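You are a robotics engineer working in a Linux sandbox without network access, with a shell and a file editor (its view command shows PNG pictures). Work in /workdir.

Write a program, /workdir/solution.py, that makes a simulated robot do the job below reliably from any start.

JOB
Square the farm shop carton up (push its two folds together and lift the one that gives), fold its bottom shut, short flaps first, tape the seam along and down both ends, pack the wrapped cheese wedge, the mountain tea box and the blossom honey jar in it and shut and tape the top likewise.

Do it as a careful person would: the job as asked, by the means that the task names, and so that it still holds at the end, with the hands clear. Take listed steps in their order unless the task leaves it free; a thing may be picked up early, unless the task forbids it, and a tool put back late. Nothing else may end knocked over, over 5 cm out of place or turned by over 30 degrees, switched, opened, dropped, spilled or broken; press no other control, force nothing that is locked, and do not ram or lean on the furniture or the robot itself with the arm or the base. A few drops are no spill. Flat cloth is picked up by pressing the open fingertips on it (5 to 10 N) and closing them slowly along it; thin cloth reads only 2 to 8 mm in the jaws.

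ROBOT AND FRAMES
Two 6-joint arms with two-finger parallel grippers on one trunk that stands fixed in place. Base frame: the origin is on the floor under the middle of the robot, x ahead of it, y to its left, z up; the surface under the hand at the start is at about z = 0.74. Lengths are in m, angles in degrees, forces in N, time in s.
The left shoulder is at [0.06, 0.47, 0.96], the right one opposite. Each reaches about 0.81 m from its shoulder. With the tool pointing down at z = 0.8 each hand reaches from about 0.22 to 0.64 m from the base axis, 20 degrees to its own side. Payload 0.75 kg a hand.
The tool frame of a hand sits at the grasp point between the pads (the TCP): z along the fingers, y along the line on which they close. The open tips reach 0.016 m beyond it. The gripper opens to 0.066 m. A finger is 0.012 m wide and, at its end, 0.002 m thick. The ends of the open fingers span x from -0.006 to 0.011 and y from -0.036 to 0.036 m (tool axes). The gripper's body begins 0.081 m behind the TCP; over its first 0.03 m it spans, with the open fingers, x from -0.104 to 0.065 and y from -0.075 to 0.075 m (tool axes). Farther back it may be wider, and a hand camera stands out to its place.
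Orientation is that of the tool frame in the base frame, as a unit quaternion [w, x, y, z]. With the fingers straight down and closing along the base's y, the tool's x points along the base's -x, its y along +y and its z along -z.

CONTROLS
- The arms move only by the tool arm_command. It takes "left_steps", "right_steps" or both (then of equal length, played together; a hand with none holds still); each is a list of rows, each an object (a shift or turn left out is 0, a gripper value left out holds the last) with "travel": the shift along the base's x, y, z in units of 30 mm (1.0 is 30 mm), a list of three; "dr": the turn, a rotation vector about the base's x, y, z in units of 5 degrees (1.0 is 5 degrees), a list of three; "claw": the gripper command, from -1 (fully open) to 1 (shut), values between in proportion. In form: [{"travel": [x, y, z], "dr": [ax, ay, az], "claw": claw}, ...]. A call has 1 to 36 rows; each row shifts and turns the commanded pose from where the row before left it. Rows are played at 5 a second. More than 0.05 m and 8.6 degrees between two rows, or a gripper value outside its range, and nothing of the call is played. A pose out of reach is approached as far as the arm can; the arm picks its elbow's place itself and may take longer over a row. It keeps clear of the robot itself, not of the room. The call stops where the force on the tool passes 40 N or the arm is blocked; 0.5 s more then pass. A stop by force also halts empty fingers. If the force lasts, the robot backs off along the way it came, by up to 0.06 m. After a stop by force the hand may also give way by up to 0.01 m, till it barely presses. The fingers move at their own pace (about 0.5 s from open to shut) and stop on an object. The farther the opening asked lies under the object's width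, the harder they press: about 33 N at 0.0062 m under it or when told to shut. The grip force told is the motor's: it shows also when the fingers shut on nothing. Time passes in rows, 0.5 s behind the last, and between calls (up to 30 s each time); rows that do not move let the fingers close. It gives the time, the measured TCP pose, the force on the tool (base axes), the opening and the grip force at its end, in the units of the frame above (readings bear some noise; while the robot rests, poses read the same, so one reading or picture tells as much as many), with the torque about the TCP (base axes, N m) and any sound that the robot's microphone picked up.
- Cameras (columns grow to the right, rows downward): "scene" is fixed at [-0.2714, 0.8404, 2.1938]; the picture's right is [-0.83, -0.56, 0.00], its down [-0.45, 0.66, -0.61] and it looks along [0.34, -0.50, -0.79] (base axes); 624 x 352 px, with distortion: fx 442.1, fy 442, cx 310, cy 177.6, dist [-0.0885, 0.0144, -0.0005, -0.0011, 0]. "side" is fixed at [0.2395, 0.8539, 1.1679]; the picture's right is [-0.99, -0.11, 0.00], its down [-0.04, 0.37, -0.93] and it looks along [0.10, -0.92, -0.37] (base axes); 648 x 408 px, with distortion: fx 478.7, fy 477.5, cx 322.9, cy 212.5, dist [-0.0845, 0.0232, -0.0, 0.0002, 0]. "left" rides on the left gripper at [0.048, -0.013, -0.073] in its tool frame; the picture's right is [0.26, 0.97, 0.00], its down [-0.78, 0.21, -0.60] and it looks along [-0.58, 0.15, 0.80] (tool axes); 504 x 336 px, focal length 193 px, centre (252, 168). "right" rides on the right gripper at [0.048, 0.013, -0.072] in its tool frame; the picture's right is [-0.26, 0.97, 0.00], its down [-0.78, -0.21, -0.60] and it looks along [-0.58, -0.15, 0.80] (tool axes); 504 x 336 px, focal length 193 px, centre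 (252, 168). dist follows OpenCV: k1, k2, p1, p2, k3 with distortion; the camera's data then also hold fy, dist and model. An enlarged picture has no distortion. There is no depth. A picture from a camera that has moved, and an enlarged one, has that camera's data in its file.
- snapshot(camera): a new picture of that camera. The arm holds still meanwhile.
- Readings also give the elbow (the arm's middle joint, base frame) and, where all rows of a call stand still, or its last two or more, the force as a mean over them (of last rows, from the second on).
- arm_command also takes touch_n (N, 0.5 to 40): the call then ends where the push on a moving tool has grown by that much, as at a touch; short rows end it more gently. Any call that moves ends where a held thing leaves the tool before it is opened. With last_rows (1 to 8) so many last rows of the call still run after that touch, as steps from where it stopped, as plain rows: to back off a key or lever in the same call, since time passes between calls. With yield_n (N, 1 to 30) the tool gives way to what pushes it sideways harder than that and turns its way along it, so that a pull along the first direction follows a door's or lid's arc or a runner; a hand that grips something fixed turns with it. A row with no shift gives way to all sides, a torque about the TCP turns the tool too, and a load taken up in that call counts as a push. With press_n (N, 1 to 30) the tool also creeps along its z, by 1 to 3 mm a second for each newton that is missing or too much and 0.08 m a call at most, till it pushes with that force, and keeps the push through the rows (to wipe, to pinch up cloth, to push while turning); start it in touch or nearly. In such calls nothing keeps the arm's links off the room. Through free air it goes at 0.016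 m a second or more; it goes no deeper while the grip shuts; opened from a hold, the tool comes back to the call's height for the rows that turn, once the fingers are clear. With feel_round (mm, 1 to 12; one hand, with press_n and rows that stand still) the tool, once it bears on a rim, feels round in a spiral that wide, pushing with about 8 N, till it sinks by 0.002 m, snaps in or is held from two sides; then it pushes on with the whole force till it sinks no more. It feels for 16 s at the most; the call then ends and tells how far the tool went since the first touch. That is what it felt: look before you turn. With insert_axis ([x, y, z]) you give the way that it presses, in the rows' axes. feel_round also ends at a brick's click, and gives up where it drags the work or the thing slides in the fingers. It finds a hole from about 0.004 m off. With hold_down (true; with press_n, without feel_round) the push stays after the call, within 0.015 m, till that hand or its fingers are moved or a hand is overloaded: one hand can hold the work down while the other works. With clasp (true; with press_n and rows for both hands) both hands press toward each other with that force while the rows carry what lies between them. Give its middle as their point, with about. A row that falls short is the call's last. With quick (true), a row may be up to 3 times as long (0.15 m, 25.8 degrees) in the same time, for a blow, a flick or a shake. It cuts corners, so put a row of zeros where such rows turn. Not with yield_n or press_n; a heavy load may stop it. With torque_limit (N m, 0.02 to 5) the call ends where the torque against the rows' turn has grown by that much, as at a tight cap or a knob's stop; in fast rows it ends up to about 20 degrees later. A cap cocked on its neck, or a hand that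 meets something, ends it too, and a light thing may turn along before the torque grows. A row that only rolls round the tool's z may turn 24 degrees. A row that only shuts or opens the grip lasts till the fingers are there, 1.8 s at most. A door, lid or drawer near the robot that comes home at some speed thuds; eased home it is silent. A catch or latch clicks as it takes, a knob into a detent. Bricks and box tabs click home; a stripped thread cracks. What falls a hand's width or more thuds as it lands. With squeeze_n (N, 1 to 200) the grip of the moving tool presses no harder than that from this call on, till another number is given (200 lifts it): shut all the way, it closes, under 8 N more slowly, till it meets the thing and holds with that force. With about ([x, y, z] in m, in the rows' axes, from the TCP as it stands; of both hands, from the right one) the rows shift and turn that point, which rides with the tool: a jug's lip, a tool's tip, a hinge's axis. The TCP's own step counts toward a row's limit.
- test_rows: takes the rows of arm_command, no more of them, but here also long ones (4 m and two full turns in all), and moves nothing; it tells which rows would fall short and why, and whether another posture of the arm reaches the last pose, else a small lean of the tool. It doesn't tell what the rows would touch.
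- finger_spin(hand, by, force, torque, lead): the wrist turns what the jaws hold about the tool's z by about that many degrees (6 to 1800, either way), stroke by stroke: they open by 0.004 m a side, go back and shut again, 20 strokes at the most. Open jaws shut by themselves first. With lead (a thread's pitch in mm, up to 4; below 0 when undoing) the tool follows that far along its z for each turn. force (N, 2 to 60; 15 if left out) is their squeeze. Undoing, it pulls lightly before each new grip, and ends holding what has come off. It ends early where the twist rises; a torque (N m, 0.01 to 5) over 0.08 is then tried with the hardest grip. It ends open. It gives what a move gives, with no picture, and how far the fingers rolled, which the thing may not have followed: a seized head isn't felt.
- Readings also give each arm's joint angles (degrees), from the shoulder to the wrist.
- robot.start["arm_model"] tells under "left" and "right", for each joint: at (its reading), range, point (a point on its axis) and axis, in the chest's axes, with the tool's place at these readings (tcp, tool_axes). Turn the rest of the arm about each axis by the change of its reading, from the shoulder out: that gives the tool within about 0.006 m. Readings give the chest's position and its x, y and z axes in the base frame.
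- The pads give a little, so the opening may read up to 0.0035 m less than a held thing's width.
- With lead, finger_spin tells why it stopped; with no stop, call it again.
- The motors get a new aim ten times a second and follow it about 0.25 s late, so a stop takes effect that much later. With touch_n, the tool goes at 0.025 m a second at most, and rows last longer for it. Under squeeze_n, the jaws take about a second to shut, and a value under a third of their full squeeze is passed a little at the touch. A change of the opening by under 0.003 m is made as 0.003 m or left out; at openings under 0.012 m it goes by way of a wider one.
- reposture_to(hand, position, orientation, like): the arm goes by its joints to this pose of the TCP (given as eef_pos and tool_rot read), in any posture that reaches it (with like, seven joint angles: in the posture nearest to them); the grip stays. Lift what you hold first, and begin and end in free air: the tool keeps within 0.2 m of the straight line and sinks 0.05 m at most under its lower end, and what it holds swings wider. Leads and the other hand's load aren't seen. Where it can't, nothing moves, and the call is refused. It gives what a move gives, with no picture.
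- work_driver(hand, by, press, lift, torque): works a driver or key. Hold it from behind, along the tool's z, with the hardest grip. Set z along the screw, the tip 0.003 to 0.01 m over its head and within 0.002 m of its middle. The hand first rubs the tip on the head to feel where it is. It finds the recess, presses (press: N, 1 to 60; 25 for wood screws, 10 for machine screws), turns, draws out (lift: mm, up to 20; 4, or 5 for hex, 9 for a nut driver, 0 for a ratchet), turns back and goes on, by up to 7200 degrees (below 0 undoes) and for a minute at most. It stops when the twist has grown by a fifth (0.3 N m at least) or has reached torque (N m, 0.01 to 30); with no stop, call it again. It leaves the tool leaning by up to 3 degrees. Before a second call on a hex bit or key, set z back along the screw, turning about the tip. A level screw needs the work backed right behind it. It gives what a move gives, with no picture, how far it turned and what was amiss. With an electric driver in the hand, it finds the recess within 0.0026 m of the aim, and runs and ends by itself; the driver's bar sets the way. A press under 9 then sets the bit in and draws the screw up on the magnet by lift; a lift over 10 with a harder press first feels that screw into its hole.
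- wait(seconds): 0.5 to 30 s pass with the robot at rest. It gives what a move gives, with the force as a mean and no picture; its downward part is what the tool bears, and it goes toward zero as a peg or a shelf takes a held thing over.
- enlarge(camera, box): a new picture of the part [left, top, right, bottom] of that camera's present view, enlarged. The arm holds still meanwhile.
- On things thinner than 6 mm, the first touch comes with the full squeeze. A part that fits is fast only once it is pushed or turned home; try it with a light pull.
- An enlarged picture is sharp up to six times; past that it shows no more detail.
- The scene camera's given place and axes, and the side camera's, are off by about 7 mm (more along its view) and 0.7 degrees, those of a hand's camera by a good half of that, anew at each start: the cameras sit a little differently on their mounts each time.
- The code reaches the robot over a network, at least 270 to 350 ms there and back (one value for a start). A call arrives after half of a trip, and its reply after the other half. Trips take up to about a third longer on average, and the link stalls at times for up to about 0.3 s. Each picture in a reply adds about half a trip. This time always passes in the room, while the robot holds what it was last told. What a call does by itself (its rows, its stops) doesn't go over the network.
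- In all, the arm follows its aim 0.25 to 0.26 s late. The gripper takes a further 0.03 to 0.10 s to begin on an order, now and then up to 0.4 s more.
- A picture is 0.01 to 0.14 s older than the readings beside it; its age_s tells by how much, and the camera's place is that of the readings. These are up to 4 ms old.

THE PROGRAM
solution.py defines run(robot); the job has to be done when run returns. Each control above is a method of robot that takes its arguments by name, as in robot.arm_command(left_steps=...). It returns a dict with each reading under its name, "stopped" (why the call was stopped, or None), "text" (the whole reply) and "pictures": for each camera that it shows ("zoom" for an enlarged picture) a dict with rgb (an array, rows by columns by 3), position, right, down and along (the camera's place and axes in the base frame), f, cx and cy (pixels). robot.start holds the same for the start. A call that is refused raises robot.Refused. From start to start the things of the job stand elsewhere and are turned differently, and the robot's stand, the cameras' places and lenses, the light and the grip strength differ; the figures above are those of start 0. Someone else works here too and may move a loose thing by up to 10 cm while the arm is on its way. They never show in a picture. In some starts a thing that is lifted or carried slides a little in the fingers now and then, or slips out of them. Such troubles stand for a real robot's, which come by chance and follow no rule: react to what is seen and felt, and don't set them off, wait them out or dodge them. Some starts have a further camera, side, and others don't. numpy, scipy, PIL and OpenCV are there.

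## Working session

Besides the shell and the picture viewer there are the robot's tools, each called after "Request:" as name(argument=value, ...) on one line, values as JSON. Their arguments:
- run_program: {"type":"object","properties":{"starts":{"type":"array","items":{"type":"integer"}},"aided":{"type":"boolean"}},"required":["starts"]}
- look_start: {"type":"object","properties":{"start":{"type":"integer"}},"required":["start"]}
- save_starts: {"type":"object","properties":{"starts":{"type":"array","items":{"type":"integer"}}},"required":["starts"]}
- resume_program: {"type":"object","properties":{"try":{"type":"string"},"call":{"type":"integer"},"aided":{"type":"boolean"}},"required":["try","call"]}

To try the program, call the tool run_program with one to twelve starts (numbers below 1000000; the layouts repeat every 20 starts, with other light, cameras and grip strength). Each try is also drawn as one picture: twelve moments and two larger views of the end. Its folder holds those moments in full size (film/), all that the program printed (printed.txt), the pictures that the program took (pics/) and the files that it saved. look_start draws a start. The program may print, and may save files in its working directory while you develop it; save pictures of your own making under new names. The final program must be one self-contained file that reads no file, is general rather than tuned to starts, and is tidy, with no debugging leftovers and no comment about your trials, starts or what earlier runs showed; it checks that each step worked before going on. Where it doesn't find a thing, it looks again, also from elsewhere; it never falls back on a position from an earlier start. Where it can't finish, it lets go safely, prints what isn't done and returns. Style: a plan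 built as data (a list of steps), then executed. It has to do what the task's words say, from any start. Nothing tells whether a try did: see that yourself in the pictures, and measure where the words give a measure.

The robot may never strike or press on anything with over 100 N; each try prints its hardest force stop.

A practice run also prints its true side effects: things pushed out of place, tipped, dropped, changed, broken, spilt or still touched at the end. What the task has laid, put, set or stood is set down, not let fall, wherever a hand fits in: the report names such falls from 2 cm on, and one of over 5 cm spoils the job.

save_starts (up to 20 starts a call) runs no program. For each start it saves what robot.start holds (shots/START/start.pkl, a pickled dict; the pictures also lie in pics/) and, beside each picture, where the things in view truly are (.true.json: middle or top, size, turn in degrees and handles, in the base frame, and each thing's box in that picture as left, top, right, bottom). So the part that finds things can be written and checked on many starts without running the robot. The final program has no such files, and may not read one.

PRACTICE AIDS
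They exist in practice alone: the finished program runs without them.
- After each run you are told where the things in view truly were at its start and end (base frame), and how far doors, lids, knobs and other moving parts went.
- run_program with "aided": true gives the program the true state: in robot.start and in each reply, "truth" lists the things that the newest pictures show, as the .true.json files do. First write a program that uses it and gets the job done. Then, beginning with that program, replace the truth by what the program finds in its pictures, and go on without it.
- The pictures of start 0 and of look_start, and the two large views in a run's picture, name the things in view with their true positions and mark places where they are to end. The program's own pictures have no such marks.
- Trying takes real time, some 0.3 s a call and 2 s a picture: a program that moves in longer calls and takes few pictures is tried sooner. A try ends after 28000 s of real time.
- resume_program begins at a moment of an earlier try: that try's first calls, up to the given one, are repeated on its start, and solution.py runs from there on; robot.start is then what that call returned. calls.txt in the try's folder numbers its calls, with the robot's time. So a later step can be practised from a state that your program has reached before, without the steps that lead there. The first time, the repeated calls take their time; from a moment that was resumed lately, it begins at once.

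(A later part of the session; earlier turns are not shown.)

```bash
cd /workdir; cat src/c_vision.py src/d1_find.py
```

```text
# ---------------------------------------------------------------------------------------------
# Seeing: pictures, and fitting a thing's outline to them
# ---------------------------------------------------------------------------------------------

COLOURS = {     # ranges of hue (degrees) and saturation
    "card": ((24, 39), (0.23, 0.58)),
    "yellow": ((38.5, 70), (0.2, 0.64)),
    "gold": ((33.5, 58), (0.55, 1)),
    "green": ((85, 175), (0.13, 1)),
    "red": ((-15, 14), (0.42, 1)),
    "tape": ((17, 37), (0.57, 1))}
LABELLED = ("yellow", "green")          # things of these colours bear white print
PLATFORM = block([-0.2, 0.19], [-0.66, 0.66], [0.79, 0.835])


class View:
    """A picture from a hand camera, with its colours made neutral and the robot masked out."""

    def __init__(self, arm, picture):
        self.arm, self.joints, self.tool = arm, arm.joints, arm.pose
        self.on_hand = mounting(arm, picture)
        self.focal, self.centre = picture["f"], vec(picture["cx"], picture["cy"]) - 0.5
        rgb = cv2.GaussianBlur(picture["rgb"].astype(np.float32), (0, 0), 0.6) + 1
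        tints = (rgb / rgb.mean(2, keepdims=True))[(rgb.min(2) > 50) & (rgb.max(2) < 235)][::7]
        cast = np.ones(3)
        for within in (0.2, 0.1, 0.05):
            cast = np.median(np.r_[[cast], tints[np.abs(tints - cast).max(1) < within]], axis=0)
        rgb = (rgb / cast).astype(np.float32)
        hue, self.saturation, self.value = cv2.split(cv2.cvtColor(rgb, cv2.COLOR_RGB2HSV))
        self.hue, self.chroma = wrap(hue), rgb - rgb.mean(2, keepdims=True)
        finger = np.r_[block([-0.006, 0.011], [-0.003, 0.005], [0.018]),
                       block([-0.028, 0.028], [0.003, 0.029], [-0.045])] + Y * arm.opening / 2
        self.past_fingers = ~self.cover([self.tool.place(finger), self.tool.place(finger * (1, -1, 1))])
        self.known = self.past_fingers & ~self.cover([PLATFORM]) & (self.value > 35)
        self.maps, self.weight = {}, 1

    def camera(self, errors=None):
        """The camera's true pose, by the arm's known errors or by trial ones."""
        errors = self.arm.errors if errors is None else errors
        tool = true_pose(self.arm.side, self.joints, errors)
        return Pose(tool.place(self.on_hand.p + errors[CAMERA_SHIFT]),
                    tool.R @ turn(errors[CAMERA_TURN]) @ self.on_hand.R)

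    def project(self, points, camera=None):
        camera = camera or self.camera()
        local = (points - camera.p) @ camera.R
        return self.centre + self.focal * local[..., :2] / np.maximum(local[..., 2:], 0.005)

    def on_level(self, pixel, height):
        """The point at a given height that a pixel shows."""
        camera = self.camera()
        ray = camera.R @ np.r_[(pixel - self.centre) / self.focal, 1]
        return camera.p + ray * (height - camera.p[2]) / min(ray[2], -0.01)

    def cover(self, solids, camera=None):
        """The pixels that convex solids cover."""
        camera = camera or self.camera()
        mask = np.zeros(self.value.shape, np.uint8)
        for corners in solids:
            depth = (corners - camera.p) @ camera.R[:, 2] - 0.005
            cuts = [a + (b - a) * da / (da - db) for a, da in zip(corners[depth > 0], depth[depth > 0])
                    for b, db in zip(corners[depth <= 0], depth[depth <= 0])]
            if depth.max() > 0:
                pixels = self.project(np.array([*corners[depth > 0], *cuts]), camera)
                cv2.fillConvexPoly(mask, cv2.convexHull(np.int32(pixels * 4)), 1, shift=2)
        return mask > 0

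    def with_glare(self, mask):
        """Adds the small bright patches that border on a mask, since bare metal mirrors the lamps."""
        least = np.where(self.hue > 33, max(195, 1.2 * np.median(self.value)), 228)
        _, patches = cv2.connectedComponents(cv2.medianBlur(((self.value > least) & ~mask).astype(np.uint8), 3))
        near = cv2.dilate(mask.astype(np.uint8), np.ones((7, 7)))
        sizes, borders = np.bincount(patches.ravel()), np.bincount(patches.ravel(), near.ravel())
        glare = ((borders > 0.5 * np.sqrt(sizes)) & (sizes < 3500))[patches]
        return cv2.morphologyEx((mask | glare).astype(np.uint8), cv2.MORPH_CLOSE, np.ones((3, 3))) > 0

    def evidence(self, colour):
        """For each pixel 1 where it has the colour, -1 where it has not and 0 where it is hidden."""
        if colour not in self.maps:
            hues, saturations = COLOURS[colour]
            mask = ((hues[0] < self.hue) & (self.hue < hues[1]) & (self.value > (25 if colour == "red" else 42))
                    & (saturations[0] < self.saturation) & (self.saturation <= saturations[1]))
            mask = cv2.medianBlur(mask.astype(np.uint8), 3) > 0
            if colour == "gold":
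                mask = self.with_glare(mask)
            if colour in LABELLED:
                mask = binary_fill_holes(mask)
            telling = (self.value > 65 * (colour != "red")) & ((self.value < 240) | (colour not in LABELLED))
            self.maps[colour] = np.where(mask, 1, -1 * telling).astype(np.float32) * self.known
        return self.maps[colour]


def sample(image, pixels):
    return map_coordinates(image, [pixels[..., 1], pixels[..., 0]], order=1)


def outline(view, parts, camera):
    """Points on the outline of convex parts: the two corners that each lies between, its share of
    the way from one to the other, its outward normal in the picture and its part's colour."""
    rows, first = [], 0
    covers = {colour: view.cover([c for other, c in parts if other == colour], camera).astype(np.float32)
              for colour in {colour for colour, _ in parts}}
    for colour, corners in parts:
        pixels = view.project(corners, camera)
        hull = cv2.convexHull(pixels.astype(np.float32), returnPoints=False)[:, 0]
        ahead = (corners - camera.p) @ camera.R[:, 2] > 0.01
        for a, b in zip(hull, np.roll(hull, -1)):
            side = pixels[b] - pixels[a]
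            count = min(int(norm(side) / 6 + 0.7), 60) * (ahead[a] and ahead[b])
            rows += [(first + a, first + b, (k + 0.5) / count, side[1] / norm(side), -side[0] / norm(side),
                      list(COLOURS).index(colour)) for k in range(count)]
        first += len(corners)
    rows = np.array(rows).reshape(-1, 6)
    beyond = view.project(points_of(rows, parts), camera) + 3 * rows[:, 3:5]
    for colour, cover in covers.items():
        rows[(rows[:, 5] == list(COLOURS).index(colour)) & (sample(cover, beyond) > 0.5), 5] = -1
    return rows[rows[:, 5] >= 0]


def points_of(rows, parts):
    corners = np.concatenate([corners for _, corners in parts])
    a, b, share = corners[rows[:, 0].astype(int)], corners[rows[:, 1].astype(int)], rows[:, 2:3]
    return a + (b - a) * share


def match_edges(view, parts, camera, reach):
    """The outline's points that have an edge of their colour within reach (pixels), where those
    edges lie, and how many points are in plain sight."""
    rows = outline(view, parts, camera)
    pixels, normals = view.project(points_of(rows, parts), camera), rows[:, 3:5]
    steps = np.arange(-reach - 3, reach + 4)
    lines = pixels[:, None] + steps[:, None] * normals[:, None]
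    profile = np.zeros(lines.shape[:2])
    for k in np.unique(rows[:, 5]):
        profile[rows[:, 5] == k] = sample(view.evidence(list(COLOURS)[int(k)]), lines[rows[:, 5] == k])
    pairs = (profile[:, 1:] + profile[:, :-1]) / 2
    strength = np.minimum(pairs[:, :-5], -pairs[:, 5:])
    best = (np.minimum(strength, 0.7) - 0.2 * np.abs(steps[3:-3]) / reach).argmax(1)
    found = strength[np.arange(len(rows)), best] > 0.5
    near = steps[3:-3][best, None] + np.arange(-3.5, 3.6, 0.5)
    lines = pixels[:, None] + near[..., None] * normals[:, None]
    tones = np.stack([sample(view.chroma[..., k], lines) for k in range(3)], axis=2)
    change = np.linalg.norm(tones[:, 2:] - tones[:, :-2], axis=2)
    weight = np.maximum(change - 0.5 * change.max(1, keepdims=True, initial=0), 0) + 1e-9
    edges = pixels + normals * ((weight * near[:, 1:-1]).sum(1) / weight.sum(1))[:, None]
    in_sight = np.abs(profile[:, [reach, -reach - 1]]).min(1) > 0.9
    return rows[found], edges[found], int((in_sight | found).sum())


@dataclass
class Fit:
    values: np.ndarray
    matched: np.ndarray     # by view: points of the outline that lie on an edge
    in_sight: np.ndarray    # by view: points of the outline that are not hidden

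    @property
    def support(self):
        return self.matched.sum() / (self.in_sight.sum() + 5)


def fit_outline(views, shape, guess, spread, reaches=(14, 7, 3), cameras=None):
    """Adjusts the values of shape(values), a list of (colour, corners), till its outline lies on
    the views' edges. spread says how far each value is likely to be from its guess."""
    fixed = [view.camera() for view in views]
    cameras = cameras or (lambda _: fixed)
    guess, spread = np.asarray(guess, float), np.asarray(spread, float)

    def misses(scaled):
        values = guess + scaled * spread
        parts = shape(values)
        return [((view.project(points_of(rows, parts), camera) - edges) * rows[:, 3:5]).sum(1)
                for view, camera, (rows, edges, _) in zip(views, cameras(values), matches)]

    def costs(scaled):
        pixels = np.concatenate(misses(scaled))
        weights = np.repeat([view.weight for view in views], [len(rows) for rows, _, _ in matches])
        return np.r_[weights * pixels / (1 + (pixels / slack) ** 2) ** 0.35, 2 * scaled]

    scaled = np.zeros(len(guess))
    for reach in reaches:
        values, slack = guess + scaled * spread, reach / 3
        parts = shape(values)
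        matches = [match_edges(view, parts, camera, reach) for view, camera in zip(views, cameras(values))]
        scaled = least_squares(costs, scaled, max_nfev=5).x
    return Fit(guess + scaled * spread, np.array([(np.abs(m) < 1.5).sum() for m in misses(scaled)]),
               np.array([count for _, _, count in matches]))


def covered(views, parts):
    """The evidence for the parts' colours in all the pixels that they cover."""
    return np.concatenate([view.evidence(colour)[view.cover([c for other, c in parts if other == colour])]
                           for view in views for colour in {colour for colour, _ in parts}])


def overlap(views, parts):
    evidence = covered(views, parts)
    return evidence.sum() / (np.abs(evidence).sum() + 100)


def blobs(view, colour, height):
    """Where over the table the larger patches of a colour lie, if they are at a given height."""
    _, _, stats, middles = cv2.connectedComponentsWithStats((view.evidence(colour) > 0).astype(np.uint8))
    order = [k for k in np.argsort(-stats[:, 4]) if k and stats[k, 4] > 60]
    spots = [view.on_level(middles[k], height) for k in order]
    return [spot[:2] for spot in spots if 0.15 < spot[0] < 0.8 and -0.9 < spot[1] < 0.55][:5]


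# ---------------------------------------------------------------------------------------------
# The things of the job
# ---------------------------------------------------------------------------------------------

LENGTH, WIDTH, FLAP, BOARD = 0.22, 0.15, 0.075, 0.003       # the carton's inner measures
LONG_HINGE, SHORT_HINGE = 0.051, 0.047                      # from its middle along its height
FLAT = 2.3                                                  # its corner's angle while it lies flat
UPRIGHT, BOTTOM_UP = 0.7925, 0.8665                         # its middle's height, on its bottom or on flaps
LYING = np.array([Y, Z, X]).T


def carton_parts(frame, corner, upper=(0, 0, 0, 0), lower=0):
    """The carton's walls and flaps. The frame's x is along its length and z toward the upper flaps,
    whose angles are given in the order -y, +x, +y, -x; corner is the angle between its walls."""
    across = vec(-cos(corner), sin(corner), 0) * WIDTH / 2
    posts = [s * X * LENGTH / 2 + t * across for s, t in ((-1, -1), (1, -1), (1, 1), (-1, 1))]
    solids = []
    for k, angle in enumerate(upper):
        start, end = posts[k], posts[(k + 1) % 4]
        length, hinge = norm(end - start), (LONG_HINGE, SHORT_HINGE)[k % 2]
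        wall = Pose(start, rz(heading(end - start)))
        solids.append(wall.place(block([0, length], [-BOARD, 0], [-hinge, hinge])))
        flap = block([BOARD, length - BOARD], [-BOARD / 2, BOARD / 2], [0, FLAP])
        for end, fold in ((1, angle), (-1, lower)):
            solids.append(wall.place((flap @ rx(fold) + vec(0, -BOARD / 2, hinge)) * (1, 1, end)))
    return [("card", frame.place(solid)) for solid in solids]


def lying_frame(x, y, yaw, corner):
    return Pose(vec(x, y, TABLE + BOARD + sin(corner) * WIDTH / 2), rz(yaw) @ LYING)


def lying_carton(values):
    return carton_parts(lying_frame(*values), values[3])


def table_frame(place):
    return Pose(vec(place[0], place[1], TABLE), rz(place[2]))


@dataclass(eq=False)
class Thing:
    """A rigid thing on the table; its place is its x, y and yaw."""
    name: str
    parts: list                 # (colour, corners) in its own frame; it is spotted by the first
    turns: range                # the yaws from which it is fitted
    room: np.ndarray            # half its length, half its width, and its height
    grip: np.ndarray = None     # where the TCP holds it, in its own frame
    grip_turns: tuple = None    # the hand's yaws about it
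    grip_width: float = None

    def shape(self, place):
        return self.posed(table_frame(place))

    def posed(self, frame):
        return [(colour, frame.place(corners)) for colour, corners in self.parts]

    def footprint(self, place):
        return table_frame(place).place(block(np.linspace(-1, 1, 7), (-1, 0, 1), [0]) * self.room)

    def touches(self, place, points, margin):
        frame = table_frame(place)
        return bool((np.abs((points - frame.p) @ frame.R) < self.room + margin).all(1).any())


CHEESE = Thing("cheese wedge", [("yellow", np.r_[block([-0.0595], [-0.0265, 0.0265], [0, 0.038]),
                                                 block([0.0595], [-0.012, 0.012], [0, 0.038])])],
               range(0, 360, 20), vec(0.06, 0.026, 0.04), vec(-0.008, 0, 0.03), (0, 180), 0.04)
TEA = Thing("tea box", [("green", block([-0.0545, 0.0545], [-0.0255, 0.0255], [0, 0.039]))],
            range(0, 180, 20), vec(0.055, 0.026, 0.04), vec(0, 0, 0.03), (0, 180), 0.051)
JAR = Thing("honey jar", [("gold", drum(0, 0, 0.021, [0.043, 0.062]))],
            range(1), vec(0.026, 0.026, 0.062), vec(0, 0, 0.05), tuple(range(0, 360, 30)), 0.043)
HANDLE = rounded((-0.192, -0.0575), (-0.039, -0.015), (0.012, 0.046), 0.006)
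GUN = Thing("tape gun", [("red", drum(0, 0, 0.0364, [0.053, 0.054])), ("tape", drum(0, 0, 0.0538, [0.004, 0.054])),
                         ("red", HANDLE)],
            range(0, 360, 15), vec(0.19, 0.075, 0.06), vec(-0.0817, -0.027, 0.019), (180, 187, 173, 194), 0.023)
FLAT_CARTON = Thing("flat carton", [(colour, corners - Z * TABLE) for colour, corners in lying_carton((0, 0, 0, FLAT))],
                    range(-90, 90, 15), vec(0.127, 0.187, 0.012))
GOODS = (CHEESE, TEA, JAR)
ROLLER = vec(0.1053, -0.0618, 0.029)    # the middle of the gun's roller, in the gun's frame
ROLLER_RADIUS, ROLLER_HALF = 0.012, 0.025
LOOSE_TAPE = vec(*((x, y, z) for x, y in ((0.048, 0.0244), (0.0946, -0.0672), (0.1, -0.0728), (0.107, -0.0738))
                   for z in (0.005, 0.053)))
HELD_GUN = [("tape", drum(0, 0, 0.0525, [0.004, 0.054])), ("red", HANDLE), ("tape", LOOSE_TAPE)]


def likely_places(views, thing):
    """Rough places of a thing, by how well it would cover patches of its colour, the best first."""
    colour, corners = thing.parts[0]
    shifts = block(*[(-0.05, 0, 0.05) if thing is FLAT_CARTON else [0]] * 2, [0])
    places = [np.r_[spot, yaw] + shift for spot in blobs(views[0], colour, TABLE + corners[:, 2].mean())
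              for shift in shifts for yaw in thing.turns]
    scores = np.array([covered(views, thing.shape(place)).sum() for place in places])
    return [places[k] for k in np.argsort(-scores)[:5] if scores[k] > 0]


def search(views, thing, known=None):
    """The place of a thing as the views show it, or None if its outline has too little support.
    Of yaws that look alike, it gives the one nearest to that of a known place."""
    def shape(values):
        return thing.posed(table_frame(values) + Z * values[3])

    def filled(fit):
        return overlap(views, [part for part in shape(fit.values) if part[0] == thing.parts[0][0]])

    guesses = likely_places(views, thing) + ([] if known is None else [known])
    fits = [fit_outline(views, shape, np.r_[place, 0], (0.05, 0.05, 30, 0.003), (20, 10, 5, 3)) for place in guesses]
    least = 0.55 if known is None else 0.35
    fits = [fit for fit in fits if fit.support > least and filled(fit) > 0.3 and abs(fit.values[3]) < 0.012]
    if not fits:
        return None
    x, y, yaw, _ = max(fits, key=lambda fit: (3 * fit.matched - fit.in_sight).sum()).values
    near = 0 if known is None else known[2]
    return vec(x, y, near + wrap(yaw - near, thing.turns.stop - thing.turns.start))


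def calibrate(rig, views, guess):
    """Finds both arms' errors, and the flat carton's place, from views of that carton."""
    def errors(values, side):
        return values[3:].reshape(2, -1)[list(SIDES).index(side)]

    fit = fit_outline(views, FLAT_CARTON.shape,
                      np.r_[guess, 0 * ERROR_SPREAD, 0 * ERROR_SPREAD],
                      np.r_[0.05, 0.05, 10, ERROR_SPREAD, ERROR_SPREAD], (40, 25, 15, 8, 4, 3, 3),
                      lambda values: [view.camera(errors(values, view.arm.side)) for view in views])
    for side in SIDES:
        rig[side].errors = errors(fit.values, side)
        rig[side].aim = rig[side].pose
    return fit


# ---------------------------------------------------------------------------------------------
# Choosing where to look from
# ---------------------------------------------------------------------------------------------

GAZE = ry(-16)                          # its z is the middle of what a hand camera sees past the fingers
PARK = {side: Pose(vec(0.3, 0.42 * s, 1.06), rz(-10 * s) @ DOWN, WIDE) for side, s in SIDES.items()}


def looking_at(arm, target, distance, toward, tilt, yaw):
    """The pose in which a hand's camera sees a target along a line that leans toward a heading."""
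    sight = leaning(toward, tilt, yaw)
    return tips_at(target - sight[:, 2] * distance, sight @ GAZE.T, arm.camera.p, opening=WIDE)


def viewpoints(arm, target, distances, floor, tilts=(8, 25, 42), near=0.2, far=0.56):
    """All poses on a coarse grid from which a hand's camera has a clear view of a target."""
    poses = []
    for way in itertools.product(distances, range(0, 360, 30), tilts, range(0, 360, 30)):
        pose = looking_at(arm, target, *way)
        points = pose.place(HAND_POINTS)
        if (points[:, 2].min() > floor and points[:, 0].max() < far and pose.place(arm.camera.p)[0] > near
                and reachable(arm.side, pose)):
            poses.append(pose)
    return poses


def nearest(side, poses):
    """The pose whose posture is nearest to the parked one."""
    parked = inverse(side, PARK[side])
    return min(poses, key=lambda pose: norm(inverse(side, pose) - parked))


def most_varied(arm, poses, count):
    """So many of the poses, starting with the nearest, that their joint angles differ most."""
    joints = np.array([inverse(arm.side, pose) for pose in poses])
    gaps = np.linalg.norm((joints[:, None] - joints) * (1.5, 1.5, 1.5, 1, 1, 0.5), axis=2)
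    chosen = [int(np.abs(joints - arm.joints).max(1).argmin())]
    while len(chosen) < count:
        chosen.append(int(gaps[chosen].min(0).argmax()))
    tour = [chosen.pop(0)]
    while chosen:
        tour.append(chosen.pop(gaps[tour[-1], chosen].argmin()))
    return [poses[k] for k in tour]


# ---------------------------------------------------------------------------------------------
# Steps: finding the things
# ---------------------------------------------------------------------------------------------

@dataclass
class Held:
    """A thing in a hand."""
    side: str
    thing: Thing
    pose: Pose                  # in the tool frame
    taken_from: np.ndarray      # its place on the table


class Job:
    """What the steps share: the arms, and what has been seen of the things."""

    def __init__(self, robot):
        self.rig = Rig(robot)
        self.places = {}            # of the things that lie on the table
        self.held = None
        self.lying = None           # the lying carton's place, and the angle between its walls
        self.carton = None          # the standing carton's middle, with x along its seam and z up
        self.flaps = (0, 0, 0, 0)   # the angles of its upper flaps
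        self.colour_inside = {}     # by thing: how much of its colour the carton showed without it
        self.gun_home = None        # the place where the tape gun is to be put back
        self.gun_left = None        # where it was seen once back; if it moves on, someone else did that
        self.gun_grip = None        # the grip in which it was taken
        self.gun_seat = None        # how it was last seen to sit in that grip
        self.taped_to = None        # how far along the seam the tape has been laid
        self.stuck = False          # whether it has been heard under the pressed roller
        self.nudge = None           # what feeling and listening have added to the roller's goal
        self.trim = None            # what looking has added to its aim


LOOKOUTS = {
    FLAT_CARTON: [(0.36, -0.22), (0.42, -0.1), (0.38, -0.4)],
    GUN: [(0.38, -0.52), (0.33, -0.68), (0.52, -0.55), (0.35, -0.35)],
    **dict.fromkeys(GOODS, [(0.4, 0.17), (0.42, 0), (0.33, 0.3), (0.54, 0.2), (0.3, 0.06), (0.55, 0)])}
ALOFT = 1.01                    # a hand above this height is clear of all that is on the table
SQUARING_PLACE = vec(0.378, -0.08, 0)
WORK_PLACE, WORK_YAW = vec(0.36, -0.015, 0), -18


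def look_at(rig, side, spot, distance=0.44, floor=ALOFT):
    """A hand's view of a spot on the table."""
    poses = viewpoints(rig[side], vec(spot[0], spot[1], TABLE), (distance, distance + 0.06), floor)
    if not poses:
        raise Failed(f"the {side} hand has no view of the table there")
    rig.travel({side: nearest(side, poses)}, above=floor)
    return rig.look(side)


def find(job, *things):
    """Looks from one lookout after another till it has seen where the things are."""
    missing = list(things)
    side = "left" if things[0] in GOODS else "right"
    for spot in LOOKOUTS[things[0]]:
        view = look_at(job.rig, side, spot)
        for thing in list(missing):
            place = search([view], thing)
            if place is not None and side == "right":
                place = search([look_at(job.rig, side, place, 0.34, 0.93), view], thing)
            if place is not None:
                job.places[thing] = place
                missing.remove(thing)
        if not missing:
            return
    raise Failed("not found: the " + " and the ".join(thing.name for thing in missing))


def calibrate_arms(job):
    """Views the flat carton in many postures; how it seems to shift tells each arm's errors."""
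    rig = job.rig
    rig.travel(PARK, above=ALOFT)
    for spot in LOOKOUTS[FLAT_CARTON]:
        guesses = likely_places([look_at(rig, "right", spot)], FLAT_CARTON)
        if not guesses:
            continue
        views, target = [], vec(max(guesses[0][0], 0.35), guesses[0][1], TABLE)
        for side in ("right", "left"):
            for pose in most_varied(rig[side], viewpoints(rig[side], target, (0.3, 0.38, 0.46, 0.54), 0.9), 9):
                rig.travel({side: pose})
                views.append(rig.look(side))
            rig.travel({side: PARK[side]})
        fit = calibrate(rig, views, max(guesses, key=lambda g: covered(views, FLAT_CARTON.shape(g)).sum()))
        if fit.support > 0.7:
            job.places[FLAT_CARTON], job.lying = fit.values[:3], np.r_[fit.values[:3], FLAT]
            return
    raise Failed("the flat carton was not seen well enough")


def watch(rig, sides=SIDES):
    """Lifts the hands to where their cameras overlook the carton, and returns their views."""
    rig.travel({side: looking_at(rig[side], vec(0.37, -0.03, 0.86), 0.42, -70 * SIDES[side], 33, -60 * SIDES[side])
                for side in sides}, above=ALOFT)
    return [rig.look(side) for side in sides]


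def fit_carton(views, shape, guesses, spread):
    """The carton's values from the best of some guesses, or from near them if it has been moved."""
    def best_fit(starts):
        return max((fit_outline(views, shape, start, spread, (20, 10, 5, 3)) for start in starts),
                   key=lambda fit: fit.support)

    fit = best_fit(guesses)
    if fit.support < 0.7:
        shifts = block(np.arange(-3, 4) * 0.035, np.arange(-3, 4) * 0.035, (-40, -20, 0, 20, 40))
        fit = best_fit([fit.values] + [max((np.r_[guess[:3] + shift, guess[3:]] for shift in shifts),
                                           key=lambda start: covered(views, shape(start)).sum())
                                       for guess in guesses])
    if fit.support < 0.5:
        raise Failed("the carton does not look as it should")
    return fit.values


def measure_lying(job):
    """Renews the lying carton's values. It may have been slid to its place, and opened out."""
    def opened(lying, corner):
        return np.r_[table_frame(lying).place(Y * WIDTH * (cos(lying[3]) - cos(corner)) / 2)[:2], lying[2], corner]

    guesses = [opened(lying, corner) for lying in (job.lying, np.r_[SQUARING_PLACE, FLAT]) for corner in (FLAT, 60, 90)]
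    job.lying = fit_carton(watch(job.rig), lying_carton, guesses, (0.03, 0.03, 10, 15))


def measure_carton(job, *flaps, sides=SIDES):
    """Renews the standing carton's pose and its upper flaps' angles, from guesses at those; returns
    the views that they were taken from."""
    height = job.carton.p[2]

    def shape(values):
        frame = Pose(vec(values[0], values[1], height), rz(values[2]))
        return carton_parts(frame, values[3], values[4:], 90 * (height < BOTTOM_UP))

    guesses = [np.r_[job.carton.p[:2], heading(job.carton.R[:, 0]), 90, angles] for angles in flaps or [job.flaps]]
    views = watch(job.rig, sides)
    x, y, yaw, corner, *job.flaps = fit_carton(views, shape, guesses, (0.03, 0.03, 10, 3, 10, 10, 10, 10))
    job.carton = Pose(vec(x, y, height), rz(yaw))
    if abs(corner - 90) > 12:
        raise Failed("the carton does not stand square")
    return views


def look_again(job):
    """Renews what is known of the carton after a step that may have been left half done."""
    if job.carton:
        right, _, left, _ = job.flaps
        measure_carton(job, *((a, short, b, short) for a, b in ((right, left), (55, left), (55, 55), (90, 90))
                              for short in (0, 85)))
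    elif job.lying is not None:
        measure_lying(job)
```

```bash
cd /workdir; cat src/d2_goods.py src/e_plan.py src/z_dev.py
```

```text
# ---------------------------------------------------------------------------------------------
# Steps: picking things up and making room
# ---------------------------------------------------------------------------------------------

SHELF = [(0.578, 0.26), (0.252, 0.22), (0.578, 0.168), (0.578, 0.12),   # where the goods wait
         (0.55, 0.275), (0.6, 0.275), (0.578, 0.21), (0.252, 0.19), (0.252, 0.25)]
RELAYS = block((0.4, 0.47, 0.33), (0.05, -0.03, 0.12), [0])[:, :2]      # both hands reach these
ROOM_NEEDED = [(0.22, 0.505, -0.5, 0.135), (0.3, 0.505, 0.135, 0.5)]    # x and y ranges, for the hands
PACKING_LEAN = 15
LEANS = (PACKING_LEAN, 0, 25, -15, 35, 45, 55)
YAWS = (0, 180, 90, 270, 30, 210, 150, 330, 60, 240, 120, 300)
CARRYING = 0.85                                                         # goods pass over each other
OPEN_CARTON = [block([-0.115, 0.115], [-half, half], heights)           # its walls, and its spread flaps
               for half, heights in ((0.08, [-0.06, 0.06]), (0.102, [0.06, 0.085]), (0.122, [0.085, 0.125]))]


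def headroom(job):
    return CARRYING if job.carton is None else 0.96


def grips(thing, leans):
    """The poses in which a hand can hold a thing, in the thing's frame."""
    return [Pose(thing.grip, leaning(yaw, lean, yaw), WIDE) for lean in leans for yaw in thing.grip_turns]


def hover(pose):
    return pose.back(0.1) + Z * 0.025


def inside(box, points, margin=0.0):
    return ((box.min(0) - margin < points) & (points < box.max(0) + margin)).all(1).any()


def meets_carton(frame, points, margin):
    return any(inside(box, frame.inverted.place(points), margin) for box in OPEN_CARTON)


def is_clear(job, thing, points, margin):
    """Whether points keep off the robot's platform, the standing carton and all things but one."""
    return not (inside(PLATFORM, points) or job.carton and meets_carton(job.carton, points, margin)
                or any(other.touches(place, points, margin)
                       for other, place in job.places.items() if other is not thing))


def hand_room(pose):
    return np.concatenate([pose.back(distance).place(HAND_POINTS) for distance in (0, 0.025)])


def can_hold(job, side, thing, place, grip):
    pose = table_frame(place) @ grip
    carried = (hover(pose) @ grip.inverted).place(thing.footprint(np.zeros(3)) - Z * TABLE)
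    return (reachable(side, pose, hover(pose)) and lowest(pose) > TABLE + 0.002
            and is_clear(job, thing, hand_room(pose), 0.006) and not inside(PLATFORM, pose.place(HAND_CAMERA), 0.022)
            and (thing is GUN or carried[:, 0].min() > PLATFORM[:, 0].max() + 0.01))


def packing_grip(job, thing, place):
    """The left hand's best grip for packing a thing, with the carton where it stands or will stand."""
    frame, planned = table_frame(place), Pose(WORK_PLACE + Z * UPRIGHT, rz(WORK_YAW))
    options = [grip for grip in grips(thing, [PACKING_LEAN]) if can_hold(job, "left", thing, place, grip)
               and (job.carton or not meets_carton(planned, hand_room(frame @ grip), 0.018))]
    return min(options, key=lambda grip: abs(inverse("left", frame @ grip)[5]), default=None)


def out_of_the_way(thing, place, slack=0.0):
    x, y, _ = thing.footprint(place).T
    return not any(((x0 + slack < x) & (x < x1 - slack) & (y0 < y) & (y < y1 - slack)).any()
                   for x0, x1, y0, y1 in ROOM_NEEDED)


def ways_to_move(job, side, thing, place):
    """Yields a grip on a thing and a free place to take it to, for one spot after another: on the
    shelf with the left hand, or where the left hand reaches with the right one."""
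    def suits(grip, goal):
        if not (is_clear(job, thing, thing.footprint(goal), 0.028) and can_hold(job, side, thing, goal, grip)):
            return False
        if side == "left":
            return out_of_the_way(thing, goal) and packing_grip(job, thing, goal)
        return any(can_hold(job, "left", thing, goal, other) for other in grips(thing, [PACKING_LEAN]))

    held = [grip for grip in grips(thing, LEANS) if can_hold(job, side, thing, place, grip)]
    for spot in SHELF if side == "left" else RELAYS:
        ways = ((grip, np.r_[spot, yaw]) for yaw in YAWS for grip in held[:8])
        yield from itertools.islice((way for way in ways if suits(*way)), 1)


def shelving(job, waiting):
    """The left hand's moves that bring the most of the waiting goods to the shelf, in their order."""
    best = []
    for thing in waiting:
        place = job.places[thing]
        for grip, goal in list(itertools.islice(ways_to_move(job, "left", thing, place), 3)):
            job.places[thing] = goal
            moves = [("left", thing, grip, goal)] + shelving(job, [other for other in waiting if other is not thing])
            job.places[thing] = place
            if len(moves) == len(waiting):
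                return moves
            best = max(best, moves, key=len)
    return best


def pick_up(job, side, thing, grip, squeeze, above):
    """Closes a hand on a thing, looking twice on the way. Returns False, with the thing's place
    renewed, if it was not where it was thought to be or is not between the fingers."""
    rig, arm = job.rig, job.rig[side]
    rig.travel({side: hover(table_frame(job.places[thing]) @ grip)}, above=above)
    for distance in (0.06, 0.03):
        known, seen = table_frame(job.places[thing]), search([rig.look(side)], thing, job.places[thing])
        if seen is None:
            find(job, thing)
            if norm(job.places[thing][:2] - known.p[:2]) > 0.012:
                return False
            seen = job.places[thing]
            rig.travel({side: hover(known @ grip)}, above=above)
        seen[2] = heading(known.R[:, 0]) + wrap(seen[2] - heading(known.R[:, 0]), thing.turns.stop - thing.turns.start)
        job.places[thing] = seen
        pose = table_frame(seen) @ grip
        if norm(pose.p - (known @ grip).p) > 0.025 or abs(turn_of(pose.R @ (known @ grip).R.T)[2]) > 15:
            return False
        rig.move({side: pose.back(distance)}, rest=2)
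    if rig.move({side: pose}, step=0.01, rest=2, free=0, must=False) and norm(arm.lag) < 0.009:
        if abs(rig.grip(side, 0, squeeze) - thing.grip_width) < 0.009:
            job.held = Held(side, thing, grip.inverted, job.places.pop(thing))
            return True
        rig.grip(side, WIDE)
    rig.move({side: hover(pose)})
    find(job, thing)
    return False


def let_go(job):
    job.rig.grip(job.held.side, WIDE)
    job.rig[job.held.side].load, job.held = (0.0, TIP), None


def fit_held(job, parts, pose, guesses, spread):
    """The values for which pose(*values) shows the held thing as its hand's camera sees it."""
    view = job.rig.look(job.held.side)
    view.known[:] = True                # it lies in front of the fingers

    def shape(values):
        return [(colour, (view.tool @ pose(*values)).place(corners)) for colour, corners in parts]

    fit = max((fit_outline([view], shape, guess, spread, (30, 15, 7, 3)) for guess in guesses),
              key=lambda fit: fit.matched.sum())
    if fit.support < 0.24:
        raise Failed(f"the {job.held.thing.name} is not in the hand as it should be")
    return fit.values


def measure_held(job):
    """Renews the pose in the hand of one of the goods, as it may have slid."""
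    def pose(droop, x, y, z):
        return Pose(vec(x, y, z), ry(-droop)) @ job.held.pose

    droop, x, _, z = fit_held(job, job.held.thing.parts, pose, block((0, -8, 8), [0], [0], [0]),
                              (5, 0.01, 0.0015, 0.005))
    job.held.pose = pose(droop, x, 0, np.clip(z / 2, -0.002, 0.008))


def lift_good(job, side, thing, grip):
    if not pick_up(job, side, thing, grip, 15, headroom(job)):
        return False
    arm = job.rig[side]
    pose, arm.load = arm.aim.but(opening=None), (0.15, np.zeros(3))
    job.rig.move({side: pose + Z * 0.025}, {side: hover(pose)}, step=0.02, free=0)
    return True


def set_down(job, goal):
    """Sets the held one of the goods on the table, and looks where it has come to stand."""
    rig, held = job.rig, job.held
    side, thing = held.side, held.thing
    rig.travel({side: hover(table_frame(goal) @ held.pose.inverted)}, above=headroom(job))
    measure_held(job)
    pose = table_frame(goal) @ held.pose.inverted
    rig.move({side: pose + Z * 0.025}, rest=1)
    rig.move({side: pose}, step=0.007, rest=2, free=0)
    let_go(job)
    rig.move({side: pose.back(0.04)}, {side: hover(pose)}, rest=1)
    seen = search([rig.look(side)], thing, goal)
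    if seen is None:
        find(job, thing)
    else:
        job.places[thing] = seen


def can_move(job, thing, place):
    return any(next(ways_to_move(job, side, thing, place), None) for side in SIDES)


def slide_box(job, thing):
    """Draws a box that no hand can grip to where one can, with the fingertips on its top."""
    rig, place = job.rig, job.places[thing]
    top = vec(place[0], place[1], TABLE + thing.room[2])
    for yaw, tilt, side in itertools.product((0, 45, -45, 90, -90), (25, 35, 45, 55), SIDES):
        toward = heading(top - SHOULDER[side])
        touch = tips_at(top, leaning(toward, tilt, toward + yaw), vec(0.008, 0, 0.016), opening=0.015)
        if not reachable(side, touch, touch + Z * 0.04) or not is_clear(job, thing, touch.place(HAND_POINTS), 0.004):
            continue
        for length, way in itertools.product((0.05, 0.08, 0.11), (180, 150, 210, 120, 240, 90, 270, 60, 30)):
            shift = length * vec(cos(way), sin(way), 0)
            swept = np.concatenate([thing.footprint(place + shift * k / 4) for k in range(1, 5)])
            if (is_clear(job, thing, np.r_[swept, (touch + shift).place(HAND_POINTS)], 0.004)
                    and reachable(side, touch + shift)
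                    and all(can_move(job, thing, place + shift * k) for k in (0.8, 1))):
                rig.travel({side: touch + Z * 0.04}, above=headroom(job))
                pressed = (touch + Z * -0.003).but(push=Z * -5)
                rig.move({side: touch + Z * 0.008}, {side: pressed}, {side: pressed + shift},
                         {side: touch + shift + Z * 0.05}, step=0.008, free=0)
                rig.travel({side: PARK[side]}, above=headroom(job))
                find(job, thing)
                return True
    return False


def set_aside(job, things):
    """Brings goods to where the left hand can fetch them, and where they leave room for the carton."""
    rig = job.rig

    def ready(thing):
        place = job.places[thing]
        return (job.carton or out_of_the_way(thing, place, 0.012)) and packing_grip(job, thing, place)

    for _ in range(12):
        waiting = [thing for thing in things if not ready(thing)]
        if not waiting:
            return
        relays = (("right", thing, *way) for thing in waiting
                  for way in ways_to_move(job, "right", thing, job.places[thing]))
        side, thing, grip, goal = next(itertools.chain(shelving(job, waiting), relays), [None] * 4)
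        if side != "left":
            rig.travel(PARK, above=headroom(job))
        if not side:
            if not any(slide_box(job, thing) for thing in waiting if thing is not JAR):
                raise Failed("no hand can get at the " + waiting[0].name)
        elif lift_good(job, side, thing, grip):
            set_down(job, goal)
        if side == "right":
            rig.travel({side: PARK[side]}, above=headroom(job))
    raise Failed("the goods could not be set aside")


def make_room(job):
    find(job, *GOODS)
    set_aside(job, GOODS)


# ---------------------------------------------------------------------------------------------
# The plan
# ---------------------------------------------------------------------------------------------

@dataclass
class Step:
    name: str
    action: callable
    back: int = 0               # after a failure, the work is taken up so many steps earlier


def shutting(end, fold_long_flaps):
    return [Step("have the carton at the work place", place_carton),
            Step(f"fold the {end}'s long flaps", fold_long_flaps, back=1),
            Step("take the tape gun", take_gun, back=2),
            Step(f"tape the {end}'s far end", tape_far_end, back=3),
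            Step(f"tape the {end}'s seam and near end", tape_near_end, back=4),
            Step("put the tape gun back", return_gun, back=-1),
            Step("check the tape gun's place", check_gun),
            Step(f"check the {end}'s tape", check_tape, back=7)]


PLAN = [
    Step("find the flat carton and calibrate the arms", calibrate_arms),
    Step("set the goods aside", make_room),
    Step("slide the flat carton between the arms", centre_carton),
    Step("square the carton up", square_carton, back=1),
    Step("stand it bottom up", stand_bottom_up),
    Step("fold the bottom's short flaps", fold_bottom_short_flaps),
    Step("turn the seam toward the robot", turn_to_work_place),
    *shutting("bottom", fold_both_long_flaps),
    Step("turn the carton upright", turn_upright),
    Step("spread the top's long flaps", spread_long_flaps),
    Step("pack the cheese wedge", partial(pack, thing=CHEESE, along=0.062, roll=20)),
    Step("pack the tea box", partial(pack, thing=TEA, along=-0.062, roll=-20)),
    Step("pack the honey jar", partial(pack, thing=JAR, along=0, roll=0)),
    Step("fold the top's short flaps", fold_top_short_flaps),
    *shutting("top", fold_top_long_flaps)]
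TRIES = 3                       # of any one step


def make_safe(job):
    """Lifts the hands clear, and puts back what one of them still holds."""
    rig, held = job.rig, job.held
    if held and rig[held.side].opening < held.thing.grip_width / 2:
        let_go(job)
    for side, arm in rig.arms.items():
        if not (job.held and held.side == side):
            rig.grip(side, max(arm.opening, 0.02))
    drawn = {side: arm.aim.but(opening=None, push=np.zeros(3)).back(0.03) for side, arm in rig.arms.items()}
    rig.move(drawn, {side: raised(side, pose + Z * 0.08, 0.96) for side, pose in drawn.items()}, step=0.012, free=0)
    if job.held:
        rig.travel({side: PARK[side] for side in SIDES if side != held.side}, above=ALOFT)
        if held.thing is GUN:
            return_gun(job)
        else:
            set_down(job, held.taken_from)
    rig.travel(PARK, above=ALOFT)


def run(robot):
    job, number, failures = Job(robot), 0, [0] * len(PLAN)
    while number < len(PLAN):
        step = PLAN[number]
        try:
            step.action(job)
            number += 1
            continue
        except Failed as failure:
            print(f"Could not {step.name}: {failure}.")
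        failures[number] += 1
        for _ in range(TRIES):
            try:
                make_safe(job)
                look_again(job)
                break
            except Failed as failure:
                print(f"Could not clear the hands and look again: {failure}.")
        if job.held or failures[number] == TRIES:
            print("Not done: " + "; ".join(step.name for step in PLAN[number:]) + ".")
            return
        number -= step.back
    print("The carton is packed and taped.")
# ======== development hook ========
import pickle, time, traceback
np.set_printoptions(precision=3, suppress=True, linewidth=200)
LOG = open('log.txt', 'w')
def say(*a, **k): print(*a, file=LOG, flush=True, **k)
class Spy:
    def __init__(s, rb, n):
        s.rb = rb; s.n = n; s.start = rb.start; s.Refused = rb.Refused; s.truth = {}; s.fresh = {}; s.last = rb.start; s.note(rb.start)
    def note(s, r):
        s.fresh = {t['name'].replace('farm shop carton ', ''): t for t in r.get('truth') or []}; s.truth.update(s.fresh)
    def __getattr__(s, k):
        def f(**kw):
            r = getattr(s.rb, k)(**kw); s.n += 1; s.last = r
            if k in ('snapshot', 'enlarge'): s.note(r)
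            t = {a: b for a, b in r.items() if not a.startswith(('left_', 'right_', 'chest', 'pictures', 'text', 'truth', 'clock', 'stopped', 'stops so')) and 'joints allow' not in a}
            if 'heard' in r.get('text', '') and 'heard' not in t: t['heard*'] = r['text'].partition('heard')[2][:60]
            if VERBOSE is False and list(t) == ['heard']: t = {}
            if r.get('stopped') or (t and k not in ('snapshot', 'enlarge')): say('   c%d TEXT' % s.n, r.get('stopped'), str(t)[:260])
            return r
        return f
SPY = None; VIEWS = []; TAG = ['']; VERBOSE = globals().get('VERBOSE', True)
_move = Rig.move
def _logged_move(self, *ways, **k):
    try: return _move(self, *ways, **k)
    finally:
        if VERBOSE:
            for side in {s for w in ways for s in w}:
                a = self[side]; say(' c%d' % SPY.n, side[0], a.pose.p, 'e', (a.lag * 1000).round(1), turn_of(a.pose.R @ a.aim.R.T).round(1), 'F', np.round(SPY.last.get(side + '_wrist_force', 0)).astype(int), *(('M', np.round(SPY.last.get(side + '_moment', 0), 1)) if a.load[0] > .2 else ()), 'w', a.opening, 'q', a.joints.round().astype(int))
Rig.move = _logged_move
_look = Rig.look
def _logged_look(self, side):
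    v = _look(self, side); pic = SPY.last['pictures'][side]; a = self[side]
    rec = dict(n=SPY.n, tag=TAG[0], side=side, pic={k: x for k, x in pic.items() if k != 'rgb'}, png=cv2.imencode('.png', pic['rgb'])[1].tobytes(), truth=SPY.fresh, camera=(a.camera.p, a.camera.R), errors=a.errors.copy(), joints=a.joints, opening=a.opening)
    with open('views.pkl', 'ab') as f: pickle.dump(rec, f)
    return v
Rig.look = _logged_look
import copy
THINGS = {t.name: t for t in (CHEESE, TEA, JAR, GUN, FLAT_CARTON)}
def freeze(o):
    if isinstance(o, Thing): return ('@T', o.name)
    if isinstance(o, Pose): return ('@P', o.p.tolist(), o.R.tolist(), o.opening, np.asarray(o.push).tolist())
    if isinstance(o, np.ndarray): return ('@A', o.tolist())
    if isinstance(o, np.generic): return o.item()
    if isinstance(o, (Job, Rig, Arm, Held)): return ('@O', type(o).__name__, freeze({k: v for k, v in o.__dict__.items() if k != 'robot'}))
    if isinstance(o, dict): return {freeze(k): freeze(v) for k, v in o.items()}
    if isinstance(o, (list, tuple)): return type(o)(freeze(v) for v in o)
    return o
def thaw(o):
    if isinstance(o, tuple) and o and isinstance(o[0], str) and o[0][:1] == '@':
        if o[0] == '@T': return THINGS[o[1]]
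        if o[0] == '@P': return Pose(np.array(o[1]), np.array(o[2]), o[3], np.array(o[4]))
        if o[0] == '@A': return np.array(o[1])
        x = object.__new__(globals()[o[1]]); x.__dict__.update(thaw(o[2])); return x
    if isinstance(o, dict): return {thaw(k): thaw(v) for k, v in o.items()}
    if isinstance(o, (list, tuple)): return type(o)(thaw(v) for v in o)
    return o
def true_carton(T, raw=False):
    if not any(k.endswith('wall') and 'now' in t for k, t in T.items()): return None
    th = [180 - t['now'] if k == 'back wall' else t['now'] for k, t in T.items() if k.endswith('wall') and 'now' in t][0]
    e = vec(-cos(th), sin(th), 0); m = vec(sin(th), cos(th), 0)
    W = {'front': -.075 * e - .0015 * Y, 'back': .075 * e + .0015 * Y, 'left': .11 * X + .0015 * m, 'right': -.11 * X - .0015 * m}; P = []; Q = []
    for k, t in T.items():
        w = k.split()
        if w[0] not in W: continue
        if w[1] == 'wall': P.append(W[w[0]]); Q.append(t['centre'])
        else: P.append(W[w[0]] + Z * (.051 if w[0] in ('front', 'back') else .047) * (1 if w[1] == 'top' else -1)); Q.append(t['pivot'])
    if len(P) < 3: return None
    P = np.array(P); Q = np.array(Q); R = Rotation.align_vectors(Q - Q.mean(0), P - P.mean(0))[0].as_matrix(); c = Q.mean(0) - R @ P.mean(0)
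    if raw: return c, R
    return '%s hd %.1f Zz %.2f th %.0f ' % (c, wrap(heading(R[:, 0]), 180), R[2, 2], th) + ' '.join('%s=%.0f' % (''.join(w[0] for w in n.split()), t['now']) for n, t in sorted(T.items()) if n.endswith('flap') and abs(t['now']) > 1.5)
def _wrap(name, after):
    f = globals()[name]
    def g(*a, **k):
        r = f(*a, **k); after(r, *a, **k); return r
    globals()[name] = g
def _watched(r, *a, **k):
    T = {}
    for v in r: T.update(v.truth)
    say('   TRUE c%d' % SPY.n, true_carton(T))
def _searched(r, views, thing, *a):
    t = [v for k, v in views[0].truth.items() if k.endswith(thing.name)]
    say('   search c%d' % SPY.n, thing.name, r, 'true', t and (t[0]['centre'], t[0]['yaw'], t[0].get('tilt')))
def _held(r, job):
    h = job.held; g = h.pose; a = job.rig[h.side]; fit = max(FITS[-2 if h.thing is GUN else -3:], key=lambda f: f.matched.sum()); t = [v for k, v in SPY.fresh.items() if k.endswith(h.thing.name)]; G = a.pose @ g
    mid = vec(-.0367, -.0098, .029) if h.thing is GUN else Z * h.thing.room[2] / 2
    say('   HELD c%d' % SPY.n, h.thing.name, (fit.values * (1, 1000, 1000, 1000)[-len(fit.values):]).round(), 'sup %.2f' % fit.support, 'err mm', t and ((G.place(mid) - t[0]['centre']) * 1000).round())
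FITS = []
_wrap('watch', _watched); _wrap('search', _searched); _wrap('measure_held', _held)
_wrap('is_packed', lambda r, job, t: say('   packed', t.name, r, job.colour_inside[t]))
_wrap('bare_spots', lambda r, job, side, spots, n: say('   bare', n, r))
_wrap('fit_outline', lambda r, *a, **k: FITS.append(r))
_wrap('fit_carton', lambda r, *a: say('   carton', r, 'support', [round(float(f.support), 2) for f in FITS if f.values is r]))
_wrap('calibrate', lambda r, rig, *a: say('   cal', r.values[:3], 'support %.2f' % r.support, (r.matched / (r.in_sight + 10)).round(1), '\n    ', rig['left'].errors[:6].round(1), rig['right'].errors[:6].round(1)))
_wrap('roll', lambda r, job, *w, **k: say('   roll', [np.round(np.hstack(x), 3).tolist() for x in w[-1:]], job.rig.heard))
_look2 = Rig.look
def _look3(self, side):
    v = _look2(self, side); v.truth = SPY.fresh; return v
Rig.look = _look3
class Stop(BaseException): pass
_run = run; _Job = Job; _print = print
def run(robot):
    global SPY
    first, last = 0, globals().get('LAST', 99); hist = {}
    if 'RESUME' in globals():
        first, n, state = RESUME; SPY = Spy(robot, n); job = thaw(state); job.rig.robot = SPY; job.__dict__.setdefault('trim', np.zeros(3)); job.__dict__.setdefault('gun_seat', np.zeros(6))
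    else: SPY = Spy(robot, 0); job = Job(SPY)
    skip = [first]
    def logged(k, step, action):
        def f(job):
            if k < skip[0]: return
            skip[0] = 0
            if k not in hist: hist[k] = (SPY.n, freeze(job)); pickle.dump(hist, open('state.pkl', 'wb'))
            if k > last: raise Stop
            say('== %d %s (call %d)' % (k, step.name, SPY.n)); TAG[0] = k
            try: action(job)
            except Failed as e:
                say('   FAILED c%d' % SPY.n, e, [f.name + ':%d' % f.lineno for f in traceback.extract_tb(e.__traceback__)][1:4])
                if globals().get('HALT'): raise Stop
                raise
        return f
    for k, step in enumerate(PLAN): step.action = logged(k, step, step.action)
    try:
        _Job.__init__ = lambda self, r: self.__dict__.update(job.__dict__)
        _run(SPY)
    except Stop: pass
    except Exception as e: say(traceback.format_exc()); print('CRASH', repr(e))
    print('calls', SPY.n)
CAMS = {}
def zoom(point, half, tag, cam='scene'):
    if cam not in CAMS: CAMS[cam] = SPY.snapshot(camera=cam)['pictures'][cam]
    p = CAMS[cam]; d = np.asarray(point) - p['position']; z = d @ p['along']; u = p['cx'] + p['f'] * (d @ p['right']) / z; v = p['cy'] + p['f'] * (d @ p['down']) / z; r = p['f'] * half / z
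    h, w = p['rgb'].shape[:2]
    im = SPY.enlarge(camera=cam, box=[int(max(u - r * 1.3, 0)), int(max(v - r, 0)), int(min(u + r * 1.3, w)), int(min(v + r, h))])['pictures']['zoom']['rgb']
    cv2.imwrite('z%03d_%s.png' % (SPY.n, tag), im[:, :, ::-1])
```

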